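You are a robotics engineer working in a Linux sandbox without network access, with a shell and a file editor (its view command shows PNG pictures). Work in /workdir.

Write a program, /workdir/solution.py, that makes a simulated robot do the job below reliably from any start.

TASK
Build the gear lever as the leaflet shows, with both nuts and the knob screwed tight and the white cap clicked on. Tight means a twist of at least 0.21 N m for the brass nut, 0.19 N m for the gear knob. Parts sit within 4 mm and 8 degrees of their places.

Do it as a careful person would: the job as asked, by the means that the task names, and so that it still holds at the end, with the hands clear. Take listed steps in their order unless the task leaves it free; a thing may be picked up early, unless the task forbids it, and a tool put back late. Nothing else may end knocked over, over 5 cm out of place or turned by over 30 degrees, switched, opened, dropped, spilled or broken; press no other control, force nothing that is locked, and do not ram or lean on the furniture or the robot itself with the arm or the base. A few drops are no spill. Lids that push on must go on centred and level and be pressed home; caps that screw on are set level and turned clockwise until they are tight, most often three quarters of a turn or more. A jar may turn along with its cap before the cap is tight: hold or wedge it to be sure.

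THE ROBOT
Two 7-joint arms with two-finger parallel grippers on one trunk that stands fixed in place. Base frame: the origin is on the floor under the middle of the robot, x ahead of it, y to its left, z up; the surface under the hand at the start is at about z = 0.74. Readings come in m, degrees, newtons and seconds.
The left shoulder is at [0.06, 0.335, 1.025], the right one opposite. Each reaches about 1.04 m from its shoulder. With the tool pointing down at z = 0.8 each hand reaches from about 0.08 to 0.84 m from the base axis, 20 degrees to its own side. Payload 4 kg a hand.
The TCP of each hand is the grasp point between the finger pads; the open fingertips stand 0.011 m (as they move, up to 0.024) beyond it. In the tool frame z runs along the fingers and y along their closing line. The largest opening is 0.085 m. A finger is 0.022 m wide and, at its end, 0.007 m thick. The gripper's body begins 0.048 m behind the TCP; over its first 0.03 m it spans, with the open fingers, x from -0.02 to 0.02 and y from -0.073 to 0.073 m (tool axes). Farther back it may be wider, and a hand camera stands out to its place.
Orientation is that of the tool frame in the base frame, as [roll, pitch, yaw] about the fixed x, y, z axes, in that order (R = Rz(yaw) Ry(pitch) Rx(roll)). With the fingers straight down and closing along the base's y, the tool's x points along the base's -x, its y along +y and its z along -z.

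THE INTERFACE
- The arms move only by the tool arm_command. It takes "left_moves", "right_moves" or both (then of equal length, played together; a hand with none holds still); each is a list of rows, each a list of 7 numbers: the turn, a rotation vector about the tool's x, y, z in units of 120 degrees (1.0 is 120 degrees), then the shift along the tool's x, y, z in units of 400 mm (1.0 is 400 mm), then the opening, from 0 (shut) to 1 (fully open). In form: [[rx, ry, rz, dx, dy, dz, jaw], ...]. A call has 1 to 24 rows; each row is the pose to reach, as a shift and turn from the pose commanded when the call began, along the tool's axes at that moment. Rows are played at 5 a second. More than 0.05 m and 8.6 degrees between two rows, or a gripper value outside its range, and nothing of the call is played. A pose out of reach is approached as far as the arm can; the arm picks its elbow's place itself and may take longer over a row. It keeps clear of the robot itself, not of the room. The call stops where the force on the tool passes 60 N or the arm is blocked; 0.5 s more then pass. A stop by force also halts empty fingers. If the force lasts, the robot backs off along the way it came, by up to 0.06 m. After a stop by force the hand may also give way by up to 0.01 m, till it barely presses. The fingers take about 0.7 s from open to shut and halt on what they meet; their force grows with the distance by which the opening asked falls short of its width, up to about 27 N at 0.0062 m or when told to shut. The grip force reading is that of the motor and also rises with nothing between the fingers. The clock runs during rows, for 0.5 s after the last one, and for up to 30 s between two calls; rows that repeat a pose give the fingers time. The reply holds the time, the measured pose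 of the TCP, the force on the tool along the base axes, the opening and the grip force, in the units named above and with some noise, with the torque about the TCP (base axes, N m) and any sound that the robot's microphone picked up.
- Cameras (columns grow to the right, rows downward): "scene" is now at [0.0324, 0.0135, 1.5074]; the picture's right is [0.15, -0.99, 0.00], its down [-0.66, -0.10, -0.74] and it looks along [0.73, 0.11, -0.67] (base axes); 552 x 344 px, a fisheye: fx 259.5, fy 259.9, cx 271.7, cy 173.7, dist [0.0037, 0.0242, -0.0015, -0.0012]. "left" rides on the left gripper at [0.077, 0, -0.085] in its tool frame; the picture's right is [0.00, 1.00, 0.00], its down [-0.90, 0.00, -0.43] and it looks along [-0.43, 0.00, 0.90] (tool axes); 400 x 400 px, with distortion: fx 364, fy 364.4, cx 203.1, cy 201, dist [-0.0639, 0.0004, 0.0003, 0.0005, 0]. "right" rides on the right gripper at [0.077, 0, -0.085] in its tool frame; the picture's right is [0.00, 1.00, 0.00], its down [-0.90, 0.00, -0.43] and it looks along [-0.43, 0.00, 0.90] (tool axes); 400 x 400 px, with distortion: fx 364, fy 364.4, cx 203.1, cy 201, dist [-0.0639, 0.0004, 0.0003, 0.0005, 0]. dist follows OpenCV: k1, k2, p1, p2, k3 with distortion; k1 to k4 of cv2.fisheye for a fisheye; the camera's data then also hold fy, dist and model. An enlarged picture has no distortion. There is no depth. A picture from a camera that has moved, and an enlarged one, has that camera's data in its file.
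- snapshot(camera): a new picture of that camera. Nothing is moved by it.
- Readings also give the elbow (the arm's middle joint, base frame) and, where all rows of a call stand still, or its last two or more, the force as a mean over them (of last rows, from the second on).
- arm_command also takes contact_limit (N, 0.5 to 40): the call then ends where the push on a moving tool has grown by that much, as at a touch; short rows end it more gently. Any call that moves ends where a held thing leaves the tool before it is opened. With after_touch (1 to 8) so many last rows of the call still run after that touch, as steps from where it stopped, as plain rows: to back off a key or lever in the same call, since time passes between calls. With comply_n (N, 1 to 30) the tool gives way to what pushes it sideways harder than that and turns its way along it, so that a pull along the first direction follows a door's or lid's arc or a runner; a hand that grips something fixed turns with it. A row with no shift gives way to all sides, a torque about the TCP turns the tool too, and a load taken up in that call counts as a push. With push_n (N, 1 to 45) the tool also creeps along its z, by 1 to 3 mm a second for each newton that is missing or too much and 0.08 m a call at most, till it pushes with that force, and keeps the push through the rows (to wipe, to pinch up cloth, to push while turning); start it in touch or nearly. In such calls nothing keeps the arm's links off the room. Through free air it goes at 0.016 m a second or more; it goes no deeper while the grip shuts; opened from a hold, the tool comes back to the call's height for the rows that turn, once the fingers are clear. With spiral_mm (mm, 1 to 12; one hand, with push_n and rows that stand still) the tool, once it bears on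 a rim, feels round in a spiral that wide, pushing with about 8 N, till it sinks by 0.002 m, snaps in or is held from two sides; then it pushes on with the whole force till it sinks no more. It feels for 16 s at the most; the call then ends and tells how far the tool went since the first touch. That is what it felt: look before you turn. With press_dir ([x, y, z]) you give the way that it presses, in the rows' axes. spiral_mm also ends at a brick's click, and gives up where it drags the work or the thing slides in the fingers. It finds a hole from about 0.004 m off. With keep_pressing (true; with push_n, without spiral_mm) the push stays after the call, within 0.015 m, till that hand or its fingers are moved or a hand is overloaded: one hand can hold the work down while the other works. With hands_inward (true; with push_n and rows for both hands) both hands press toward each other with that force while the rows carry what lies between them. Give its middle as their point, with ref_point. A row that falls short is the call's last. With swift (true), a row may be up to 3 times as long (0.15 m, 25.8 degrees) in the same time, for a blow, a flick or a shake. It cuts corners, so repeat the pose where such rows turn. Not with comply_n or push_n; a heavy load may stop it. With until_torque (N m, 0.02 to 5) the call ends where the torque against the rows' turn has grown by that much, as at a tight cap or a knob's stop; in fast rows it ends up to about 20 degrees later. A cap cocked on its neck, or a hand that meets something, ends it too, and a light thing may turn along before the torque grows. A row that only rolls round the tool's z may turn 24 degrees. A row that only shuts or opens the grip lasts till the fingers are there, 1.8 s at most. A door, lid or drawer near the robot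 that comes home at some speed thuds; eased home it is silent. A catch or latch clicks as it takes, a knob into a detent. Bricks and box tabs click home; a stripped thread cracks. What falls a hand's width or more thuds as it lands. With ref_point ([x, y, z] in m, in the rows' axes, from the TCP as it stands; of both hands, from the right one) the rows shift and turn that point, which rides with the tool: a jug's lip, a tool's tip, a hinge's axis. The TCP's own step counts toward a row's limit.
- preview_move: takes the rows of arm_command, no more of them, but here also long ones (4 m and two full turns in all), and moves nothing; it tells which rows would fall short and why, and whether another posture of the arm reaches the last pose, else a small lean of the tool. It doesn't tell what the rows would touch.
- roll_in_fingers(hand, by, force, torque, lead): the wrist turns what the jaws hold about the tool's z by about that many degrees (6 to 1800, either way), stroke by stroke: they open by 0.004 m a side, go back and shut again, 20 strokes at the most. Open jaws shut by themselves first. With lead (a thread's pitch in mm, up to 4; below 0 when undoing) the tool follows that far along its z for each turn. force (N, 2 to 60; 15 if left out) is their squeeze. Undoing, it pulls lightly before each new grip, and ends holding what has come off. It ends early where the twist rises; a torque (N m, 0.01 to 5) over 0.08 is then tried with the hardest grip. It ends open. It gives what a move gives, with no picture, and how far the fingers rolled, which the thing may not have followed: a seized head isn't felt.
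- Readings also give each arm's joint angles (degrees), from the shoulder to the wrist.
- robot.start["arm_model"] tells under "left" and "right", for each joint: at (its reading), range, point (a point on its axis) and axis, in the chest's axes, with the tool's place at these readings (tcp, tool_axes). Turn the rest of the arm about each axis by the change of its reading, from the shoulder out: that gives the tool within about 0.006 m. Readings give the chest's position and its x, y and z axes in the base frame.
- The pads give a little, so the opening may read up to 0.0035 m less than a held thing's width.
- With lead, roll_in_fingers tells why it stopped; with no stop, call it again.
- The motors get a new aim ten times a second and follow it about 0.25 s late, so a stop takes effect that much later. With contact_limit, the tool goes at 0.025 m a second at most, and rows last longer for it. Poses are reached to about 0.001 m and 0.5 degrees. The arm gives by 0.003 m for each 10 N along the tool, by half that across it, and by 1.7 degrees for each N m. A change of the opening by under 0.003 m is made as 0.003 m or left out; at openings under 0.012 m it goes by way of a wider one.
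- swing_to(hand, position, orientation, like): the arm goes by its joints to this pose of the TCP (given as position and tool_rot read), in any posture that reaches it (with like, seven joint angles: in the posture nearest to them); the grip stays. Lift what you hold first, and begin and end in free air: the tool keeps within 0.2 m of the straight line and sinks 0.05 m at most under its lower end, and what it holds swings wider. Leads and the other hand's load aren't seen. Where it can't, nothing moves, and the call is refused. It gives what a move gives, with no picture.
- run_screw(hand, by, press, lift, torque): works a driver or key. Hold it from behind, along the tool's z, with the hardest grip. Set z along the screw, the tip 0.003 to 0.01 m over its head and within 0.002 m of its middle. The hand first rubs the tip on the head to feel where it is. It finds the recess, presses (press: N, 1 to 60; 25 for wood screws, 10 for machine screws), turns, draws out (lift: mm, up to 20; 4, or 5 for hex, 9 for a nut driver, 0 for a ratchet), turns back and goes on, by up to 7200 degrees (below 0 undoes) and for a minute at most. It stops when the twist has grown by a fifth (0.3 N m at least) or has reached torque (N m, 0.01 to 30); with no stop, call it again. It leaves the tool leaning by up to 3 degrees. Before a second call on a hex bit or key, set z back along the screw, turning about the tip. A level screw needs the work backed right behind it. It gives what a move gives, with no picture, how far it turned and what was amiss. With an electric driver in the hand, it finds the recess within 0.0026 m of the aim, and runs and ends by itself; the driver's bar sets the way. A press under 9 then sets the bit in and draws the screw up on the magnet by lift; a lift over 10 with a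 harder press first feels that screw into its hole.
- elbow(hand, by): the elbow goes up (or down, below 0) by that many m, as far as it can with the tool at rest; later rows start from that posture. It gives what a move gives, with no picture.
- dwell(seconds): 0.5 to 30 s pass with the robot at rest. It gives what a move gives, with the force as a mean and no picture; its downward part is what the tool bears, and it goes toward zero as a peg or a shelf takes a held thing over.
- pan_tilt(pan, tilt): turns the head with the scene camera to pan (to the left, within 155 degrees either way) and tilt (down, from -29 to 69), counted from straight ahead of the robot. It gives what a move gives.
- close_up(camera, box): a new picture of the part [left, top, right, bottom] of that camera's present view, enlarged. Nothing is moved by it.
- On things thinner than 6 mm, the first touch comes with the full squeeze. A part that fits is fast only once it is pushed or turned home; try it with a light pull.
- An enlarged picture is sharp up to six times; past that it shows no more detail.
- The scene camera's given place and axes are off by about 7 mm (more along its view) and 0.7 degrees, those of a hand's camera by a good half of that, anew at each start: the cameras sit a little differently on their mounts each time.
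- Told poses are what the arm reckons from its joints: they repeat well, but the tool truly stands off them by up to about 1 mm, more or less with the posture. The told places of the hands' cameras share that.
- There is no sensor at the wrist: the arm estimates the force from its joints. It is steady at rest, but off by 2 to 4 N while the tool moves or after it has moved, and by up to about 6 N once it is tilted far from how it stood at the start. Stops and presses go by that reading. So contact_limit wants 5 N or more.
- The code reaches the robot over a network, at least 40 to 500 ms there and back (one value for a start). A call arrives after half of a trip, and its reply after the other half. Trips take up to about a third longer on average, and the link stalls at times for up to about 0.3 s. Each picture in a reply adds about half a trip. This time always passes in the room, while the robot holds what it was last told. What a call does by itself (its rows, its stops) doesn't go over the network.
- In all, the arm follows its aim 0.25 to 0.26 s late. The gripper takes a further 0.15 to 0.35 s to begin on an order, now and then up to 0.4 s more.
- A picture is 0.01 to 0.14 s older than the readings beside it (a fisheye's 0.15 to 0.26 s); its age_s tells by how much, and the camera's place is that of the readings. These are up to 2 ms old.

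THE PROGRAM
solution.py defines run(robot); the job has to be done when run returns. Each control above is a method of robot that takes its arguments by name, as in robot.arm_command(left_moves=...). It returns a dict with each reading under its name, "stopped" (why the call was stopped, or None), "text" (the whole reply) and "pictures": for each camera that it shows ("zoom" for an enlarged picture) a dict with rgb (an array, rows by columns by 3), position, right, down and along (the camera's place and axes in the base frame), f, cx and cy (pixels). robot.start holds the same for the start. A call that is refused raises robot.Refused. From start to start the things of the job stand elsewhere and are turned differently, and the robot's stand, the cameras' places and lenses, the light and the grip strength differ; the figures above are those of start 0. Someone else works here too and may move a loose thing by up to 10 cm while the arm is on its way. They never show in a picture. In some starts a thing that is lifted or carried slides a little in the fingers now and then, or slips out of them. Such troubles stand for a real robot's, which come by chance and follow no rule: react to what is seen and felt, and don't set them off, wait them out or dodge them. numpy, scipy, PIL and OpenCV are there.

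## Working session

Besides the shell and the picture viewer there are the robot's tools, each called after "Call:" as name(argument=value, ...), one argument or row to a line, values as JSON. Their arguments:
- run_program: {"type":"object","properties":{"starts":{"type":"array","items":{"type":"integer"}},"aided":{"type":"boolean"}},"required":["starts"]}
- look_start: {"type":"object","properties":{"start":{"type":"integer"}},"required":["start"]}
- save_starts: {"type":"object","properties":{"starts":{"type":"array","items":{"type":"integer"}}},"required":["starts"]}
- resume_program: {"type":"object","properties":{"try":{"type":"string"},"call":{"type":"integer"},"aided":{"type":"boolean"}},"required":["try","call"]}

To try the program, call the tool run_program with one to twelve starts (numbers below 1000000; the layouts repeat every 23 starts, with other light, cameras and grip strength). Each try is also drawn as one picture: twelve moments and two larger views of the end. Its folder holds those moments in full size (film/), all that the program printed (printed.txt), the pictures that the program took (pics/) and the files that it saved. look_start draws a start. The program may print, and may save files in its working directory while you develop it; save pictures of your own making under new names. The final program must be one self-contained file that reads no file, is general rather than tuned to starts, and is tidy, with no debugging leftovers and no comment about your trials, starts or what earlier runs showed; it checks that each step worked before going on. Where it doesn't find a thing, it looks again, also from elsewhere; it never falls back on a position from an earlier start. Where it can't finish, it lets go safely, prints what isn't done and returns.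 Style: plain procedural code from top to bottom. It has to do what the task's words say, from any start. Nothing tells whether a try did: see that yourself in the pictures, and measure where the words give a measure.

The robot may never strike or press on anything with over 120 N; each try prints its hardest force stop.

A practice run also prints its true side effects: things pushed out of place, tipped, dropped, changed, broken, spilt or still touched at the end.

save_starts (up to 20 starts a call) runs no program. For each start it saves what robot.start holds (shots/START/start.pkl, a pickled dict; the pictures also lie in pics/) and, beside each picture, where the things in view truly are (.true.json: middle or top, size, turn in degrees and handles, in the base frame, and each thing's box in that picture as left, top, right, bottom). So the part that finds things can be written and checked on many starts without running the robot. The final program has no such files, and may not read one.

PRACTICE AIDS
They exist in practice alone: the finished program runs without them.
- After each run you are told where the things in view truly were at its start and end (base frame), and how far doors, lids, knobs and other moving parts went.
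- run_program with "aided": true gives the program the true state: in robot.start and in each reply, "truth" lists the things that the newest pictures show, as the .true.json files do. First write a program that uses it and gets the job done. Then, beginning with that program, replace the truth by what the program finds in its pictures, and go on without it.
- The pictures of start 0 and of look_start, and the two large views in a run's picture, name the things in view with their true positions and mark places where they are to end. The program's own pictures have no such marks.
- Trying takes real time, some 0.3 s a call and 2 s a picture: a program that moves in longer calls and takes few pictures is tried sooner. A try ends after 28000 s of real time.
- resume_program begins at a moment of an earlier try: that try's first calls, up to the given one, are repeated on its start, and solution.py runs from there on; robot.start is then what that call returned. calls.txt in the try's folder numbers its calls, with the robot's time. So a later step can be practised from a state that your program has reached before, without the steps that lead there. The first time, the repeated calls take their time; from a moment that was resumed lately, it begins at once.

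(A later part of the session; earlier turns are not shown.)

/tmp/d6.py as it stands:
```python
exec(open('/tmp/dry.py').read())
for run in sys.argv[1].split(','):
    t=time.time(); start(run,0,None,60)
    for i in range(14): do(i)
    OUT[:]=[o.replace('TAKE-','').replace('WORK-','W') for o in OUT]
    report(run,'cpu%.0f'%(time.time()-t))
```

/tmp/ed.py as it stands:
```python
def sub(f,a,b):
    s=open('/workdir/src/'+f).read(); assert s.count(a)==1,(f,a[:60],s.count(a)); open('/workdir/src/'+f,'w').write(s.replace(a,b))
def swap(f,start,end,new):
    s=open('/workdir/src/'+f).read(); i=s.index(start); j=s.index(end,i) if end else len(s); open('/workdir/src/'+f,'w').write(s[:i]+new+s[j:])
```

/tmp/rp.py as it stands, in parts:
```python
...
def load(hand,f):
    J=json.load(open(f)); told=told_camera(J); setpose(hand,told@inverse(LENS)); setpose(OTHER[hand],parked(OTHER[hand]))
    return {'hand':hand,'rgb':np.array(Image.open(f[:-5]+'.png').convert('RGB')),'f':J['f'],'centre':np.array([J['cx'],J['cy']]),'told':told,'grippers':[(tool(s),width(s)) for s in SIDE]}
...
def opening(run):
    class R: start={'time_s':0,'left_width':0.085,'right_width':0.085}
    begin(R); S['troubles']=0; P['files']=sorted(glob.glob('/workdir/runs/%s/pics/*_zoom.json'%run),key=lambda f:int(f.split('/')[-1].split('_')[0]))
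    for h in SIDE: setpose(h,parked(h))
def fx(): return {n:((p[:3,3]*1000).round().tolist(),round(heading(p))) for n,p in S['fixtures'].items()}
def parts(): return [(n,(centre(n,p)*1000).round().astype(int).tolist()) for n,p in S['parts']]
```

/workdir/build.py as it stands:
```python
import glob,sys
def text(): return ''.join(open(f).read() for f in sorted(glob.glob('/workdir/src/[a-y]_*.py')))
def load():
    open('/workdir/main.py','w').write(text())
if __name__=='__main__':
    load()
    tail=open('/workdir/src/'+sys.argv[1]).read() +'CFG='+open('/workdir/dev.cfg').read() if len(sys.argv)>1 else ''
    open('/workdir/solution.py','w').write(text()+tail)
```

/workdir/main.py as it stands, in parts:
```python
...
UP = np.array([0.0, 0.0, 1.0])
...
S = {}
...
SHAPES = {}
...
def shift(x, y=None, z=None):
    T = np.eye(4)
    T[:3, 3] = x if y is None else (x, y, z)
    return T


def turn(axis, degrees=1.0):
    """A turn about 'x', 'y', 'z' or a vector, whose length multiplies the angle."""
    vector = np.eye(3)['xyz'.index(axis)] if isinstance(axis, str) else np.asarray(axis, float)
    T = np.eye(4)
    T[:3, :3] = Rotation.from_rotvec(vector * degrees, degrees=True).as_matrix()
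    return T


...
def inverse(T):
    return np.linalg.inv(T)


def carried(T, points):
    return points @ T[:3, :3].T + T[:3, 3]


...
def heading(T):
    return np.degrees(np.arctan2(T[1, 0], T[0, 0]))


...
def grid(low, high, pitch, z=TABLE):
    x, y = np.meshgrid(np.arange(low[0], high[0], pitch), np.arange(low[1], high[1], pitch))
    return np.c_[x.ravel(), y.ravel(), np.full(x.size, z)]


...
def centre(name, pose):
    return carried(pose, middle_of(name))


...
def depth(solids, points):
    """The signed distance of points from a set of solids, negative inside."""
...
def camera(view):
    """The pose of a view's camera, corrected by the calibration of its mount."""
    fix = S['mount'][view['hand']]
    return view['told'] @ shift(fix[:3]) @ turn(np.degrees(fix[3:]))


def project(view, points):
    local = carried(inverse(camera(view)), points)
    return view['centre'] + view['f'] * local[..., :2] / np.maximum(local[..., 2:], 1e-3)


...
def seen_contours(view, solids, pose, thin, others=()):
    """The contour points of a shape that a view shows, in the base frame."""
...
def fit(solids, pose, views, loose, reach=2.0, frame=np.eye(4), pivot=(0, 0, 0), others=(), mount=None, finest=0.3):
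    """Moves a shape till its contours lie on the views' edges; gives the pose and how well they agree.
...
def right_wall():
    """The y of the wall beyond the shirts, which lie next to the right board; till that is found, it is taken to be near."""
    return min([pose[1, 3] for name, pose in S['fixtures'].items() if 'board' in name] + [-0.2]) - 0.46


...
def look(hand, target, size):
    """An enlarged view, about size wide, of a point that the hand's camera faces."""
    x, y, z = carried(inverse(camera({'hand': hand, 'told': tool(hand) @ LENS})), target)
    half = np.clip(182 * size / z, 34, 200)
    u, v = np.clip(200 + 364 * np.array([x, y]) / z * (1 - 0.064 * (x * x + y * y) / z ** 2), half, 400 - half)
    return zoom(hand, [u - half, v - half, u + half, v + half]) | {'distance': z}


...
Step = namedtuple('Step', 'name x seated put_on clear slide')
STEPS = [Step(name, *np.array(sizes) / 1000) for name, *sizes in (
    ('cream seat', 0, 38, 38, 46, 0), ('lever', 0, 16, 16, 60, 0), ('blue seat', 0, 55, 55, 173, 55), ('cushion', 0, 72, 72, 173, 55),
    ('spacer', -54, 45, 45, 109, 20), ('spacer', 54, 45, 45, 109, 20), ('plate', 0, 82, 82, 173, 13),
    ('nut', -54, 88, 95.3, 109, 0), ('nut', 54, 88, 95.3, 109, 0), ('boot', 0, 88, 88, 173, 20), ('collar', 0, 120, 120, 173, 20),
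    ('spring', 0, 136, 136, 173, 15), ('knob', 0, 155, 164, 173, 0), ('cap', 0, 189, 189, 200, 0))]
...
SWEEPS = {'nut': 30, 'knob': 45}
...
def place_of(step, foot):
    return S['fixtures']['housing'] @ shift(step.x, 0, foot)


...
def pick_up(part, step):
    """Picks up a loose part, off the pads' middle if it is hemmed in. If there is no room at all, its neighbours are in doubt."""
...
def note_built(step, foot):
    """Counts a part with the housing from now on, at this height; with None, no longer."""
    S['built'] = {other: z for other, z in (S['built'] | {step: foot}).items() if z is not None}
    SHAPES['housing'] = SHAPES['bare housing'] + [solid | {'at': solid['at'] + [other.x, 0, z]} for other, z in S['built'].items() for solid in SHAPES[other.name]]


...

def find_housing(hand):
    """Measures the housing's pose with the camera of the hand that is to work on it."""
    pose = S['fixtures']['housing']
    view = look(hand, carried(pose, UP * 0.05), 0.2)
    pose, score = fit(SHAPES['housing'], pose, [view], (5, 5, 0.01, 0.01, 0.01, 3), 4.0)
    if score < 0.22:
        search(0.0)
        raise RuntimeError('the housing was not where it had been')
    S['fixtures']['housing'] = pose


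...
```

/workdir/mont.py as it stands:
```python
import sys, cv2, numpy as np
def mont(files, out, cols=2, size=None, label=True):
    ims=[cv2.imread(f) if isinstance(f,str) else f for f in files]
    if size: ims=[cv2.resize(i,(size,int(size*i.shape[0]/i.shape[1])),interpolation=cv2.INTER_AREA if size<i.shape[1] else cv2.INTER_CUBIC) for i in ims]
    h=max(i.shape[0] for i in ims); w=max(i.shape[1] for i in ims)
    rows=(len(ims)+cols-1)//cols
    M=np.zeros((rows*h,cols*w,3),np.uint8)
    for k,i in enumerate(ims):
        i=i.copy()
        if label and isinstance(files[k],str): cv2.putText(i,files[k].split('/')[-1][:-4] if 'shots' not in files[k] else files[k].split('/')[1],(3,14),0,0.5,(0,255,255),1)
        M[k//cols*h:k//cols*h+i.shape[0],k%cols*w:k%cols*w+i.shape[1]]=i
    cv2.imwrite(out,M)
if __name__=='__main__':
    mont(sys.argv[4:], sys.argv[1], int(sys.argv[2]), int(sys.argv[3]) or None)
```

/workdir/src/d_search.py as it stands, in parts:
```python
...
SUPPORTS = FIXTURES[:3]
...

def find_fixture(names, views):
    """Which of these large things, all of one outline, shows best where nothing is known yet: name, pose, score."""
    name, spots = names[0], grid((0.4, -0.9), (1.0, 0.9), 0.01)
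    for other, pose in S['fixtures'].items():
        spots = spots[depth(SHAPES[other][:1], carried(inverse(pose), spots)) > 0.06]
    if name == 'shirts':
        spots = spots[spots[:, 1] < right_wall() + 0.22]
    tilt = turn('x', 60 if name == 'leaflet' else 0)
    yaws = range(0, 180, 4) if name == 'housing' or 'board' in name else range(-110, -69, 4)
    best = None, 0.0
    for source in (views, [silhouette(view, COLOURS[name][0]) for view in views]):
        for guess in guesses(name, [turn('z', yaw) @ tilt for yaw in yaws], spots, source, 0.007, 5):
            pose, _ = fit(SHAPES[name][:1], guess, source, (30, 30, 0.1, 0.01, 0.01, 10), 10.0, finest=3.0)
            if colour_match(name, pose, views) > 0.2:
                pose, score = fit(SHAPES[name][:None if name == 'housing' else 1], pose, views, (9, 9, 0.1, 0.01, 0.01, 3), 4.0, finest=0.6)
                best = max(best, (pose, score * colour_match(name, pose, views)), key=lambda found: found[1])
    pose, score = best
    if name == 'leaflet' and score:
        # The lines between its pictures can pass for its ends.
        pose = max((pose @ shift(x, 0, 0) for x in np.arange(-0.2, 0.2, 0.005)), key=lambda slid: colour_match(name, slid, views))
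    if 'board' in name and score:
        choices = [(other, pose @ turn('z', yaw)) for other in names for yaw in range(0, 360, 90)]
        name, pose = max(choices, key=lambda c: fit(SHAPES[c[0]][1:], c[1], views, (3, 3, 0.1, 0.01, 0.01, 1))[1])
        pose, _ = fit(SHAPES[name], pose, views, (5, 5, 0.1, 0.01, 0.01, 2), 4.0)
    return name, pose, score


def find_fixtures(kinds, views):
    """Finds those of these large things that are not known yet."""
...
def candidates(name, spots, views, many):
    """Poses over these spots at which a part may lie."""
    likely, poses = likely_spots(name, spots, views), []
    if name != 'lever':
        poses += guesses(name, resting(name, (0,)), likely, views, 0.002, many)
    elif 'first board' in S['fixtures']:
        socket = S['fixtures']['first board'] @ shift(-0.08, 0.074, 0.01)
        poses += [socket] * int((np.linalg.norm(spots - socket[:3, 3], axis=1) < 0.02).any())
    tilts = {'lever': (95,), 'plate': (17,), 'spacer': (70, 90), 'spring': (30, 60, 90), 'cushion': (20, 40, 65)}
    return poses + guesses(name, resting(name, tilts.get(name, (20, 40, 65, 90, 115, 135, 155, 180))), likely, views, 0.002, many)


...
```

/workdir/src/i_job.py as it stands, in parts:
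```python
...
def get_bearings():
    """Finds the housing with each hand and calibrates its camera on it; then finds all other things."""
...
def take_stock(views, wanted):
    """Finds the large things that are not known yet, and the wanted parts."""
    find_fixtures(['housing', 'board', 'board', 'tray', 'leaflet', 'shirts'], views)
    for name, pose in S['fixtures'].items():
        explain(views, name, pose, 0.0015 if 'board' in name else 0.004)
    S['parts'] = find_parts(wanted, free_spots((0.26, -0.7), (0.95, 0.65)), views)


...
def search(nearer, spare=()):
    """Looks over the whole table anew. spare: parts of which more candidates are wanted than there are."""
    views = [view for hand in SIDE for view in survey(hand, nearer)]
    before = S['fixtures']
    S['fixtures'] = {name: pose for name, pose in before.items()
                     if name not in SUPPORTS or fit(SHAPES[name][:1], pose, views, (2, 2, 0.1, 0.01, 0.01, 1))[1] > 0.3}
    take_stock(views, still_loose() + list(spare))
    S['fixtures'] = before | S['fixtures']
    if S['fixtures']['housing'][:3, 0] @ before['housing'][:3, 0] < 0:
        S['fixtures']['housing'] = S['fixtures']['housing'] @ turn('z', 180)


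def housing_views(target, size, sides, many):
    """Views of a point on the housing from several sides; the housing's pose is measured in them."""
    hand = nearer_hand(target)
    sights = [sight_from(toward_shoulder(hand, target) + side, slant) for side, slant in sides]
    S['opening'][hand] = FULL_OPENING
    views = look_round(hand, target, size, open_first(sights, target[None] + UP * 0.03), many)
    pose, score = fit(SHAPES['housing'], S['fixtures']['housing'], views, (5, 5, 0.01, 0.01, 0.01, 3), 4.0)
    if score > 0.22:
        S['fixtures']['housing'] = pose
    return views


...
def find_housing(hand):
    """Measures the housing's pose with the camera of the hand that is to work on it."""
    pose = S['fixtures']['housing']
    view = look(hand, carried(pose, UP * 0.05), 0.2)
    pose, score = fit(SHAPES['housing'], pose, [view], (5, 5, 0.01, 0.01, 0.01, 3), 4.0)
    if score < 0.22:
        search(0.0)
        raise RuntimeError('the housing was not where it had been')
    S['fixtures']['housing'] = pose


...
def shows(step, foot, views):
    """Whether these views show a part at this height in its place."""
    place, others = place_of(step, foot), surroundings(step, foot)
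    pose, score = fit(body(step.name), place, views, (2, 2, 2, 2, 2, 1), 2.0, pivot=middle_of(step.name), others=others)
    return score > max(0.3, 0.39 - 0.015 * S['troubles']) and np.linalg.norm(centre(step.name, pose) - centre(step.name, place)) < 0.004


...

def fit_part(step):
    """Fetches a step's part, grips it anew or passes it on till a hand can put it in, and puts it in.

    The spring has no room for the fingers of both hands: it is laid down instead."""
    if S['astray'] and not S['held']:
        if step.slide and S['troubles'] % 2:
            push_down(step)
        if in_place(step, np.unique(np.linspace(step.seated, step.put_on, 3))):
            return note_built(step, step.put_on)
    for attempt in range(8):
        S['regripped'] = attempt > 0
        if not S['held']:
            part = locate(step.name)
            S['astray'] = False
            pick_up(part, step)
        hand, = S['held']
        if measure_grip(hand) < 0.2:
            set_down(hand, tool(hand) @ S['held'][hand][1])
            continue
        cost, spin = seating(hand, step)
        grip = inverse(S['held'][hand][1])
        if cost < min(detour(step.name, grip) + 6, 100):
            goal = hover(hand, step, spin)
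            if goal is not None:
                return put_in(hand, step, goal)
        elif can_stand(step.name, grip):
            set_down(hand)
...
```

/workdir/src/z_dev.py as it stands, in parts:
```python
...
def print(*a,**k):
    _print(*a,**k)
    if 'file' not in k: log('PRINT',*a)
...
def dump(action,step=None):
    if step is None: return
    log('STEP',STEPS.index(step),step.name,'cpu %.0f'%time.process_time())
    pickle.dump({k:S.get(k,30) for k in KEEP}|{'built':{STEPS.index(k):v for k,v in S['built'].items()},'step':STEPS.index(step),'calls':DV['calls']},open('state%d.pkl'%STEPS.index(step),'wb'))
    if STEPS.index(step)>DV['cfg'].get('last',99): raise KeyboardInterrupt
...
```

```bash
cd /workdir; cat > /tmp/r3.py <<'E'
exec(open('/tmp/rp.py').read())
opening('030_start45'); D=pickle.load(open('/tmp/030_start45.pkl','rb')); S.update(mount=D['mount'],gains=D['gains'],fixtures=D['fixtures'])
for i in range(9): note_built(STEPS[i],STEPS[i].seated)
def V(n,h):
    v=load(h,'/workdir/runs/030_start45/pics/%03d_zoom.json'%n); return v|{'distance':carried(inverse(camera(v)),centre('nut',place_of(STEPS[8],0.088)))[2]}
def hf(views,tag):
    for pr,reach in (((5,5,.01,.01,.01,3),4.0),((15,15,.01,.01,.01,10),10.0)):
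        p,s=fit(SHAPES['housing'],S['fixtures']['housing'],views,pr,reach); print(tag,'housing',(p[:2,3]*1000).round(1),round(heading(p),1),round(s,2))
    return p
note_built(STEPS[8],STEPS[8].put_on)
S['fixtures']['housing']=hf([V(659,'left')],659); note_built(STEPS[8],STEPS[8].seated)
ims=[]
for n in (659,1021,1025,1028,1031,1035,1037,1040):
    h='left' if n<1022 else 'right'; v=V(n,h); hf([v],n); im=v['rgb'].copy()
    for px in project(v,seen_contours(v,SHAPES['housing'],S['fixtures']['housing'],1)[0]).round().astype(int): cv2.circle(im,px.tolist(),1,(255,0,0),-1)
    ims.append(cv2.resize(im[...,::-1],(400,400)))
cv2.imwrite('/tmp/s.png',np.vstack([np.hstack(ims[:4]),np.hstack(ims[4:])]))
vs=[V(n,'right') for n in (1025,1028,1031)]
p=hf(vs,'three')
E
python3 /tmp/r3.py; sed -n '655,668p;1005,1022p' runs/030_start45/calls.txt | tr '\n' ';'
```

```text
655 1426.0 s arm_command;656 1427.6 s arm_command;657 1428.1 s close_up;658 1434.8 s arm_command;659 1435.3 s close_up;660 1437.5 s arm_command;661 1439.0 s arm_command;662 1440.3 s arm_command;663 1441.8 s arm_command;664 1444.0 s arm_command;665 1446.5 s arm_command;666 1448.1 s arm_command;667 1450.0 s arm_command;668 1452.4 s arm_command;1005 2114.0 s arm_command;1006 2116.8 s arm_command;1007 2118.4 s arm_command;1008 2120.2 s arm_command;1009 2121.6 s arm_command;1010 2122.9 s arm_command;1011 2124.3 s arm_command;1012 2125.7 s arm_command;1013 2128.5 s arm_command;1014 2131.0 s arm_command;1015 2132.8 s arm_command;1016 2134.2 s arm_command;1017 2135.6 s arm_command;1018 2136.9 s arm_command;1019 2138.3 s arm_command;1020 2140.1 s arm_command;1021 2140.7 s close_up;1022 2145.4 s arm_command;Traceback (most recent call last):
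  File "/tmp/r3.py", line 11, in <module>
    S['fixtures']['housing']=hf([V(659,'left')],659); note_built(STEPS[8],STEPS[8].seated)
                                 ~^^^^^^^^^^^^
  File "/tmp/r3.py", line 5, in V
    v=load(h,'/workdir/runs/030_start45/pics/%03d_zoom.json'%n); return v|{'distance':carried(inverse(camera(v)),centre('nut',place_of(STEPS[8],0.088)))[2]}
  File "<string>", line 11, in load
FileNotFoundError: [Errno 2] No such file or directory: '/workdir/runs/030_start45/pics/659_zoom.json'
```

View /tmp/s.png

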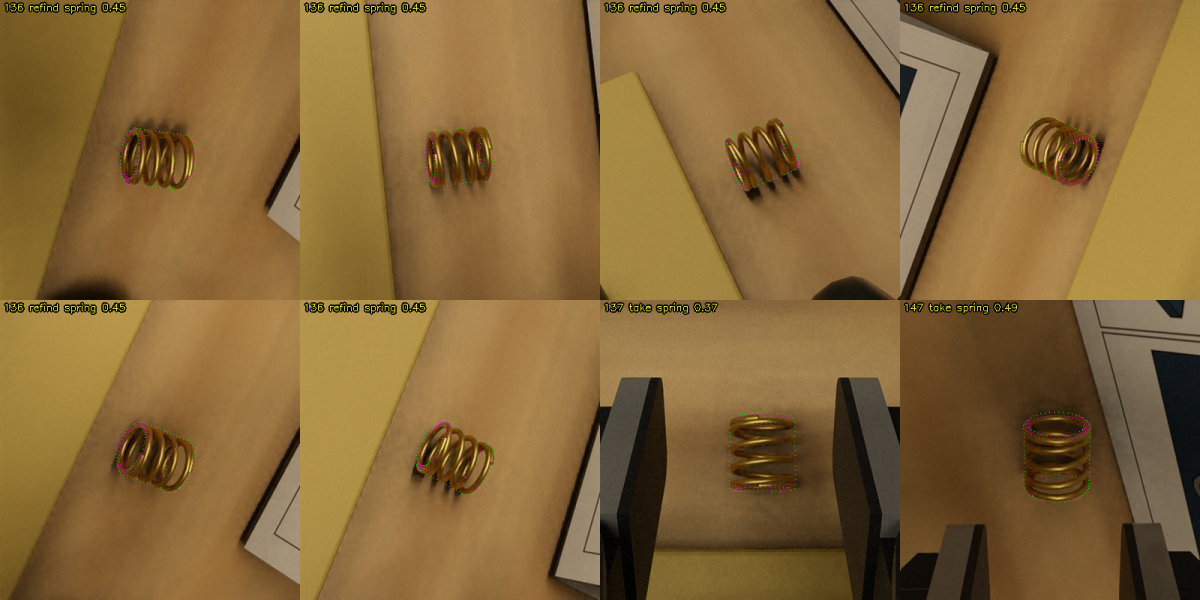

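```bash
cd /workdir; ls runs/030_start45/pics/*_zoom.json | wc -l; grep -c close_up runs/030_start45/calls.txt; ls runs/030_start45/pics/ | grep json | sort -n | tail -3; python3 - <<'E'
import re
s=open('/tmp/r3.py').read()
s=s.replace("v=load(h,'/workdir/runs/030_start45/pics/%03d_zoom.json'%n)","v=load(h,FILES[n])").replace("def V(n,h):","FILES=dict(zip([int(l.split()[0]) for l in open('/workdir/runs/030_start45/calls.txt') if 'close_up' in l],P['files']))\ndef V(n,h):")
open('/tmp/r3.py','w').write(s)
E
python3 /tmp/r3.py
```

```text
289
289
1374_zoom.json
1376_zoom.json
1380_zoom.json
659 housing [752.6 -61.2] 38.1 0.43
659 housing [752.6 -61.2] 38.1 0.43
659 housing [752.6 -61.2] 38.1 0.4
659 housing [752.6 -61.2] 38.0 0.4
1021 housing [750.7 -59.3] 41.3 0.28
1021 housing [752.  -57.2] 40.5 0.55
1025 housing [750.5 -54.5] 40.6 0.43
1025 housing [750.1 -54.1] 40.9 0.5
1028 housing [751.2 -60.6] 35.4 0.11
1028 housing [749.9 -54.3] 40.8 0.46
1031 housing [749.6 -59.9] 41.6 0.15
1031 housing [749.7 -54.6] 40.9 0.49
1035 housing [750.3 -54.4] 40.8 0.49
1035 housing [750.1 -54.2] 40.9 0.51
1037 housing [750.9 -60. ] 36.3 0.12
1037 housing [749.8 -54.8] 40.8 0.46
1040 housing [749.7 -60.5] 42.8 0.19
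1040 housing [750.1 -54.5] 40.9 0.5
three housing [751.5 -57.1] 38.4 0.15
three housing [749.9 -54.2] 40.9 0.47
```

View /tmp/s.png

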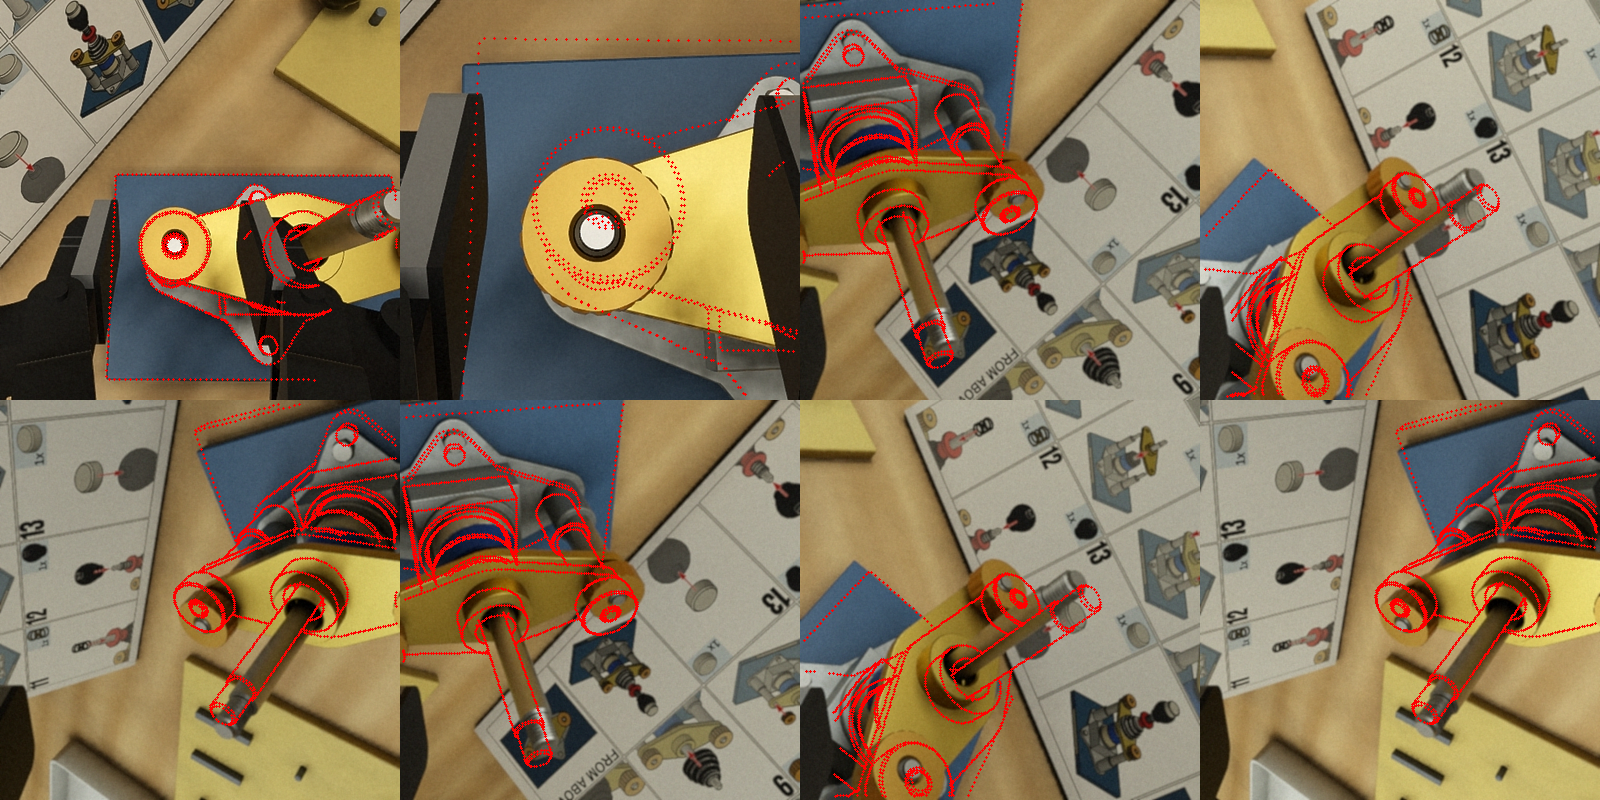

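```bash
cd /workdir; cat > /tmp/e5.py <<'E'
exec(open('/tmp/ed.py').read())
sub('d_search.py','''def find_fixture(names, views):
    """Which of these large things, all of one outline, shows best where nothing is known yet: name, pose, score."""
    name, spots = names[0], grid((0.4, -0.9), (1.0, 0.9), 0.01)
    for other, pose in S['fixtures'].items():
        spots = spots[depth(SHAPES[other][:1], carried(inverse(pose), spots)) > 0.06]
    if name == 'shirts':
        spots = spots[spots[:, 1] < right_wall() + 0.22]
    tilt =''','''def fixture_spots(name):
    """The free spots at which a large thing may stand: the leaflet behind the housing, the tray and the shirts beyond the boards."""
    spots = grid((0.4, -0.9), (1.0, 0.9), 0.01)
    for other, pose in S['fixtures'].items():
        spots = spots[depth(SHAPES[other][:1], carried(inverse(pose), spots)) > 0.06]
    if name == 'shirts':
        return spots[spots[:, 1] < right_wall() + 0.22]
    if name not in ('tray', 'leaflet') or 'housing' not in S['fixtures']:
        return spots
    x, y, _ = (spots - S['fixtures']['housing'][:3, 3]).T
    return spots[y > 0.38] if name == 'tray' else spots[(x > 0.05) & (abs(y) < 0.38)]


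def board_score(name, pose, views):
    """How well a board's pegs show. Parts hide many of them, so it counts too if it faces the robot from its usual side."""
    usual = int(pose[1, 0] < -0.7) + int((pose[1, 3] > 0) == (name == 'first board'))
    return fit(SHAPES[name][1:], pose, views, (3, 3, 0.1, 0.01, 0.01, 1))[1] + 0.2 * usual


def find_fixture(names, views):
    """Which of these large things, all of one outline, shows best where nothing is known yet: name, pose, score."""
    name, spots = names[0], fixture_spots(names[0])
    tilt =''')
sub('d_search.py','''key=lambda c: fit(SHAPES[c[0]][1:], c[1], views, (3, 3, 0.1, 0.01, 0.01, 1))[1])''','''key=lambda choice: board_score(*choice, views))''')
sub('d_search.py','''    elif 'first board' in S['fixtures']:
        socket = S['fixtures']['first board'] @ shift(-0.08, 0.074, 0.01)
        poses += [socket] * int((np.linalg.norm(spots - socket[:3, 3], axis=1) < 0.02).any())
''','''    elif 'first board' in S['fixtures']:
        sockets = [S['fixtures']['first board'] @ turn('z', yaw) @ shift(-0.08, 0.074, 0.01) for yaw in range(0, 360 if S['troubles'] else 90, 90)]
        poses += [socket for socket in sockets if (np.linalg.norm(spots - socket[:3, 3], axis=1) < 0.02).any()]
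''')
sub('i_job.py','''['housing', 'board', 'board', 'tray', 'leaflet', 'shirts']''','''['housing', 'board', 'board', 'leaflet', 'tray', 'shirts']''')
sub('i_job.py','''    """Looks over the whole table anew. spare: parts of which more candidates are wanted than there are."""''',
'''    """Looks over the whole table anew. spare: parts of which more candidates are wanted than there are.

    A large thing is sought again if it has moved; after repeated trouble, all but the housing are."""''')
sub('i_job.py','''    S['fixtures'] = {name: pose for name, pose in before.items()
                     if name not in SUPPORTS or fit(SHAPES[name][:1], pose, views, (2, 2, 0.1, 0.01, 0.01, 1))[1] > 0.3}
''','''    trusted = ['housing'] if S['troubles'] % 3 == 2 else before
    S['fixtures'] = {name: before[name] for name in trusted
                     if name not in SUPPORTS or fit(SHAPES[name][:1], before[name], views, (2, 2, 0.1, 0.01, 0.01, 1))[1] > 0.3}
''')
sub('i_job.py','''def housing_views(target, size, sides, many):''','''def follow_housing(views):
    """Measures the housing's pose, which may have crept under the work; gives whether it shows."""
    start = S['fixtures']['housing']
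    wide, _ = fit(SHAPES['housing'], start, views, (15, 15, 0.01, 0.01, 0.01, 10), 10.0)
    (pose, score), (moved, moved_score) = (fit(SHAPES['housing'], guess, views, (5, 5, 0.01, 0.01, 0.01, 3), 4.0) for guess in (start, wide))
    if moved_score > score + 0.05:
        pose, score = moved, moved_score
    if score > 0.22:
        S['fixtures']['housing'] = pose
    return score > 0.22


def housing_views(target, size, sides, many):''')
sub('i_job.py','''    pose, score = fit(SHAPES['housing'], S['fixtures']['housing'], views, (5, 5, 0.01, 0.01, 0.01, 3), 4.0)
    if score > 0.22:
        S['fixtures']['housing'] = pose
    return views
''','''    follow_housing(views)
    return views
''')
sub('i_job.py','''    pose = S['fixtures']['housing']
    view = look(hand, carried(pose, UP * 0.05), 0.2)
    pose, score = fit(SHAPES['housing'], pose, [view], (5, 5, 0.01, 0.01, 0.01, 3), 4.0)
    if score < 0.22:
        search(0.0)
        raise RuntimeError('the housing was not where it had been')
    S['fixtures']['housing'] = pose
''','''    if not follow_housing([look(hand, carried(S['fixtures']['housing'], UP * 0.05), 0.2)]):
        search(0.0)
        raise RuntimeError('the housing was not where it had been')
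''')
sub('i_job.py','''def fit_part(step):''','''def on_thread(step, pose):
    """Whether a part that was taken for loose sits on its thread, from where it must not be pulled."""
    x, y, z = centre(step.name, pose) - centre(step.name, place_of(step, step.seated))
    return step.name in SWEEPS and np.hypot(x, y) < 0.008 and -0.005 < z < step.put_on - step.seated + 0.002


def fit_part(step):''')
sub('i_job.py','''            S['astray'] = False
            pick_up(part, step)
''','''            S['astray'] = False
            if on_thread(step, part[1]):
                S['parts'].pop(0)
                return note_built(step, step.put_on)
            pick_up(part, step)
''')
E
python3 /tmp/e5.py; python3 build.py
cat > /tmp/r4.py <<'E'
exec(open('/tmp/rp.py').read())
_bs=main.board_score; BS=[]
def bs(n,p,v):
    r=_bs(n,p,v); BS.append(round(r,2)); return r
main.board_score=bs
for run in sys.argv[1].split(','):
    opening(run); BS.clear(); t=time.time()
    if not os.path.exists('/tmp/%s.pkl'%run):
        def ts(views,wanted): pickle.dump(dict(views=[{k:v[k] for k in ('hand','rgb','f','centre','told','grippers','distance')} for v in views],mount=S['mount'],gains=S['gains'],fixtures=S['fixtures']),open('/tmp/%s.pkl'%run,'wb'))
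        keep=main.take_stock; main.take_stock=ts; get_bearings(); main.take_stock=keep
    D=pickle.load(open('/tmp/%s.pkl'%run,'rb')); S.update(mount=D['mount'],gains=D['gains'],fixtures=D['fixtures'])
    if len(sys.argv)>2: take_stock(D['views'],[s.name for s in STEPS])
    else: find_fixtures(['board','board','leaflet','tray','shirts'],D['views'])
    print(run,fx(),np.array(BS).tolist(),parts(),'%.0fs'%(time.time()-t),flush=True)
E
(python3 /tmp/r4.py 030_start52 p > /tmp/o1.txt 2>&1 & python3 /tmp/r4.py 030_start51 p > /tmp/o2.txt 2>&1; wait); cat /tmp/o1.txt /tmp/o2.txt; ls runs/02[5-8]*/stock*.pkl | wc -l
```

```text
Traceback (most recent call last):
  File "/tmp/r4.py", line 8, in <module>
    if not os.path.exists('/tmp/%s.pkl'%run):
           ^^
NameError: name 'os' is not defined. Did you mean: 'bs'? Or did you forget to import 'os'?
Traceback (most recent call last):
  File "/tmp/r4.py", line 8, in <module>
    if not os.path.exists('/tmp/%s.pkl'%run):
           ^^
NameError: name 'os' is not defined. Did you mean: 'bs'? Or did you forget to import 'os'?
83
```

```bash
cd /workdir; sed -i '1a import os' /tmp/r4.py; (python3 /tmp/r4.py 030_start52 p > /tmp/o1.txt 2>&1 & python3 /tmp/r4.py 030_start51 p > /tmp/o2.txt 2>&1; wait); cat /tmp/o1.txt /tmp/o2.txt
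cat > /tmp/r5.py <<'E'
exec(open('/tmp/rp.py').read())
_bs=main.board_score; BS=[]
def bs(n,p,v):
    r=_bs(n,p,v); BS.append(round(float(r),2)); return r
main.board_score=bs
runs=sorted(set(f.split('/')[1] for f in glob.glob('runs/02[5-8]*/stock*.pkl')))[int(sys.argv[1])::2]
for run in runs:
    f=min(glob.glob('runs/%s/stock*.pkl'%run),key=lambda f:int(f.split('stock')[1][:-4])); D=pickle.load(open(f,'rb'))
    opening(run); BS.clear(); t=time.time()
    S.update(mount=D['mount'],gains=D['gains'],fixtures={'housing':D['fixtures']['housing']})
    views=[dict(v,rgb=cv2.imdecode(v['rgb'],1)) for v in D['views']]
    find_fixtures(['board','board','leaflet','tray','shirts'],views)
    d={n:(round(np.linalg.norm((p-D['fixtures'][n])[:3,3])*1000),round(heading(p)),round(heading(D['fixtures'][n]))) if n in D['fixtures'] else 'NEW' for n,p in S['fixtures'].items() if n!='housing'}
    print(run,d,'lost',[n for n in D['fixtures'] if n not in S['fixtures']],'margin',np.diff(sorted(BS[:8])[-2:]).round(2),np.diff(sorted(BS[8:])[-2:]).round(2),'%.0fs'%(time.time()-t),flush=True)
E
(timeout 240 python3 /tmp/r5.py 0 > /tmp/o1.txt 2>&1 & timeout 240 python3 /tmp/r5.py 1 > /tmp/o2.txt 2>&1; wait); cat /tmp/o1.txt /tmp/o2.txt | sed 's/ board//g'
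```

```text
030_start52 {'housing': ([598.0, 50.0, 740.0], 169), 'second board': ([614.0, -250.0, 740.0], -89), 'first board': ([614.0, 283.0, 740.0], -90), 'leaflet': ([766.0, -32.0, 740.0], -90), 'tray': ([648.0, 601.0, 740.0], -90), 'shirts': ([622.0, -545.0, 740.0], -91)} [0.05, 0.08, 0.25, 0.06, 0.26, 0.31, 0.86, 0.25, 0.28, 0.27, 0.83, 0.3] [('blue seat', [543, 283, 761]), ('plate', [719, 293, 764]), ('collar', [596, -141, 760]), ('lever', [535, 376, 761]), ('knob', [679, -265, 770]), ('cushion', [617, 168, 756]), ('boot', [688, -134, 767]), ('cream seat', [542, 212, 758]), ('nut', [560, -302, 759]), ('cap', [620, -331, 757]), ('nut', [536, -173, 759]), ('spacer', [620, 373, 771]), ('spacer', [596, 253, 771]), ('spring', [711, -326, 758])] 115s
030_start51 {'housing': ([635.0, 71.0, 740.0], 156), 'second board': ([654.0, -195.0, 740.0], -94), 'first board': ([639.0, 336.0, 740.0], -93), 'leaflet': ([834.0, -43.0, 740.0], -87), 'tray': ([699.0, 650.0, 740.0], -90), 'shirts': ([680.0, -497.0, 740.0], -91)} [0.06, 0.06, 0.26, 0.06, 0.28, 0.26, 0.83, 0.27, 0.26, 0.27, 0.26, 0.46] [('blue seat', [639, 443, 759]), ('collar', [707, -213, 759]), ('lever', [720, 414, 825]), ('plate', [709, 297, 766]), ('cushion', [574, 417, 756]), ('knob', [745, -105, 769]), ('cream seat', [567, 267, 760]), ('boot', [640, -159, 766]), ('cap', [769, -250, 753]), ('nut', [598, -87, 758]), ('nut', [764, -170, 758]), ('spacer', [602, 360, 769]), ('spacer', [646, 377, 769]), ('spring', [578, -138, 756])] 108s
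025_start24 {'second': (0, -94, -94), 'first': (0, -101, -101), 'leaflet': (90, -91, -91), 'tray': (0, -90, -90), 'shirts': (0, -91, -91)} lost [] margin [0.62] [0.5] 36s
025_start26 {'second': (0, -90, -90), 'first': (0, -85, -85), 'leaflet': (5, -90, -90), 'tray': (0, -90, -90), 'shirts': (0, -91, -91)} lost [] margin [0.6] [0.43] 33s
025_start30 {'second': (0, -90, -90), 'first': (0, -92, -92), 'leaflet': (5, -93, -93), 'tray': (0, -90, -90), 'shirts': (0, -91, -91)} lost [] margin [0.55] [0.38] 34s
025_start32 {'first': (0, -90, -90), 'second': (0, -90, -90), 'leaflet': (0, -92, -92), 'tray': (0, -90, -90), 'shirts': (0, -91, -91)} lost [] margin [0.52] [0.65] 34s
026_start10 {'first': (0, -90, -90), 'second': (0, -88, -88), 'leaflet': (0, -92, -92), 'tray': (0, -90, -90), 'shirts': (0, -91, -91)} lost [] margin [0.39] [0.23] 35s
026_start3 {'second': (0, -90, -90), 'first': (0, -85, -85), 'leaflet': (0, -90, -90), 'tray': (0, -90, -90), 'shirts': (0, -91, -91)} lost [] margin [0.51] [0.44] 33s
026_start5 {'first': (0, -93, -93), 'second': (0, -94, -94), 'leaflet': (0, -88, -88), 'tray': (3, -90, -90), 'shirts': (0, -91, -91)} lost [] margin [0.31] [0.57] 34s
025_start25 {'first': (0, -94, -94), 'second': (0, -90, -90), 'leaflet': (5, -90, -90), 'tray': (0, -90, -90), 'shirts': (0, -91, -91)} lost [] margin [0.55] [0.54] 33s
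025_start29 {'second': (0, -89, -89), 'first': (0, -90, -90), 'leaflet': (5, -90, -90), 'tray': (1, -89, -90), 'shirts': (0, -91, -91)} lost [] margin [0.55] [0.5] 33s
025_start31 {'second': (0, -90, -90), 'first': (0, -93, -93), 'leaflet': (0, -90, -90), 'tray': (0, -90, -90), 'shirts': (0, -91, -91)} lost [] margin [0.6] [0.52] 33s
025_start33 {'first': (0, -90, -90), 'second': (0, -88, -88), 'leaflet': (5, -92, -92), 'tray': (0, -90, -90), 'shirts': (0, -91, -91)} lost [] margin [0.39] [0.4] 33s
026_start2 {'first': (0, -94, -94), 'second': (0, -90, -90), 'leaflet': (0, -90, -90), 'tray': (0, -90, -90), 'shirts': (0, -91, -91)} lost [] margin [0.48] [0.57] 32s
026_start30 {'second': (0, -90, -90), 'first': (0, -91, -91), 'leaflet': (0, -93, -93), 'tray': (0, -90, -90), 'shirts': (0, -90, -90)} lost [] margin [0.51] [0.36] 34s
026_start7 {'second': (0, -90, -90), 'first': (0, -92, -92), 'leaflet': (0, -93, -93), 'tray': (0, -90, -90), 'shirts': (0, -91, -91)} lost [] margin [0.57] [0.44] 34s
```

```bash
cd /workdir; cat > /tmp/r6.py <<'E'
s=open('/tmp/r3.py').read(); exec(s[:s.index('ims=[]')])
H0=S['fixtures']['housing']
vs=[V(n,'right') for n in (1025,1028,1031)]
print('before',shows(STEPS[8],0.088,vs)); t=time.time()
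print(follow_housing(vs),S['fixtures']['housing'][:2,3],heading(S['fixtures']['housing']),shows(STEPS[8],0.088,vs),'put_on',shows(STEPS[8],0.0953,vs),time.time()-t)
for n in (1025,1028,1031,1037):
    S['fixtures']['housing']=H0; print(n,follow_housing([V(n,'right')]),S['fixtures']['housing'][:2,3].round(4))
print(on_thread(STEPS[8],place_of(STEPS[8],0.088)@shift(0.004,0,0)),on_thread(STEPS[8],place_of(STEPS[8],0.104)),on_thread(STEPS[8],place_of(STEPS[7],0.088)),on_thread(STEPS[9],place_of(STEPS[9],0.088)))
# unchanged results on earlier single views
worst=[]
fs=[f for f in sorted(glob.glob('runs/028_start[23][0189]/fits/*.pkl'))]
for f in fs[::2]:
    D=pickle.load(open(f,'rb'))
    if D['who']!='find_housing': continue
    S.update(mount=D['mount'],gains=D['gains'],built={}); SHAPES['housing']=SHAPES['bare housing']
    for k,z in D['built'].items(): note_built(Step(*k),z)
    S['fixtures']['housing']=D['pose']; follow_housing([dict(v,rgb=cv2.imdecode(v['rgb'],1)) for v in D['views']])
    worst.append(round(float(np.linalg.norm((S['fixtures']['housing']-D['found'][0])[:3,3])*1000),1))
print(worst)
E
(timeout 80 python3 /tmp/r6.py > /tmp/o1.txt 2>&1 & timeout 80 python3 /tmp/d6.py 028_start22 2>&1 | tail -3 > /tmp/o2.txt; wait); cat /tmp/o1.txt /tmp/o2.txt; cmp main.py solution.py; mkdir -p bak/c11; cp src/*.py solution.py bak/c11/
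```

```text
Traceback (most recent call last):
  File "/tmp/r6.py", line 1, in <module>
    s=open('/tmp/r3.py').read(); exec(s[:s.index('ims=[]')])
                                 ~~~~^^^^^^^^^^^^^^^^^^^^^^^
  File "<string>", line 1, in <module>
  File "<string>", line 2, in <module>
  File "/workdir/dbg.py", line 5, in <module>
    SHAPES.update(make_shapes())
    ^^^^^^
NameError: name 'SHAPES' is not defined
/workdir/main.py:1071: UserWarning: Gimbal lock detected. Setting third angle to zero since it is not possible to uniquely determine all angles.
  call('elbow', hand=hand, by=min(0.35, float(below * (1 - (9 / degrees) ** 2))))
028_start22 cpu35 |0 l30 s10 |1 l90 s1000 r15 s4 s7 |2 r30 s8 |3 l:take t17 l8 s111 DOWN r15 s5 |4 l:take t13 l15 s8 |5 l:take t10 l30 s10 |6 r15 s7 |7 r0 s4 Wr90/7 |8 r0 s112 DOWN l45 s28 Wl30/45 |9 r15 s6 |10 r15 s5 |11 r15 s7 |12 r15 s7 Wr60/15 |13 r15 s7 Wr0/20 gap 204 time 579
```

```bash
cd /workdir; head -6 dbg.py; cat build.py; timeout 70 python3 /tmp/r6.py 2>&1 | tail; python3 build.py; tail -3 solution.py; grep -c "DV\b" solution.py; cp solution.py bak/c11/
```

```text
import build; build.load()
import pickle,time,glob,sys
from main import *
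import main
SHAPES.update(make_shapes())
from mont import mont
import glob,sys
def text(): return ''.join(open(f).read() for f in sorted(glob.glob('/workdir/src/[a-y]_*.py')))
def load():
    open('/workdir/main.py','w').write(text())
if __name__=='__main__':
    load()
    tail=open('/workdir/src/'+sys.argv[1]).read() +'CFG='+open('/workdir/dev.cfg').read() if len(sys.argv)>1 else ''
    open('/workdir/solution.py','w').write(text()+tail)
    except LookupError as reason:
        print(f'Given up, as {reason}. Not done: ' + ', '.join(step.name for step in steps) + '.')
    clear_hands()
0
```

```bash
cd /workdir; sed -i 's/for f in fs\[::2\]:/for f in fs[::9]:/; s/^    worst.append(\(.*\))$/    print(\1,end=" ")/' /tmp/r6.py; timeout 45 python3 -u /tmp/r6.py 2>&1 | tail -12
```

```text
659 housing [752.6 -61.2] 38.1 0.43
659 housing [752.6 -61.2] 38.1 0.43
before False
True [ 0.74993195 -0.0542307 ] 40.86230014708022 True put_on False 6.627830982208252
1025 True [ 0.7501 -0.0541]
1028 True [ 0.7499 -0.0543]
1031 True [ 0.7497 -0.0546]
1037 True [ 0.7498 -0.0548]
True False False False
0.0 0.0 0.0 0.0 0.0 0.0 0.0 0.0 0.0 []
```

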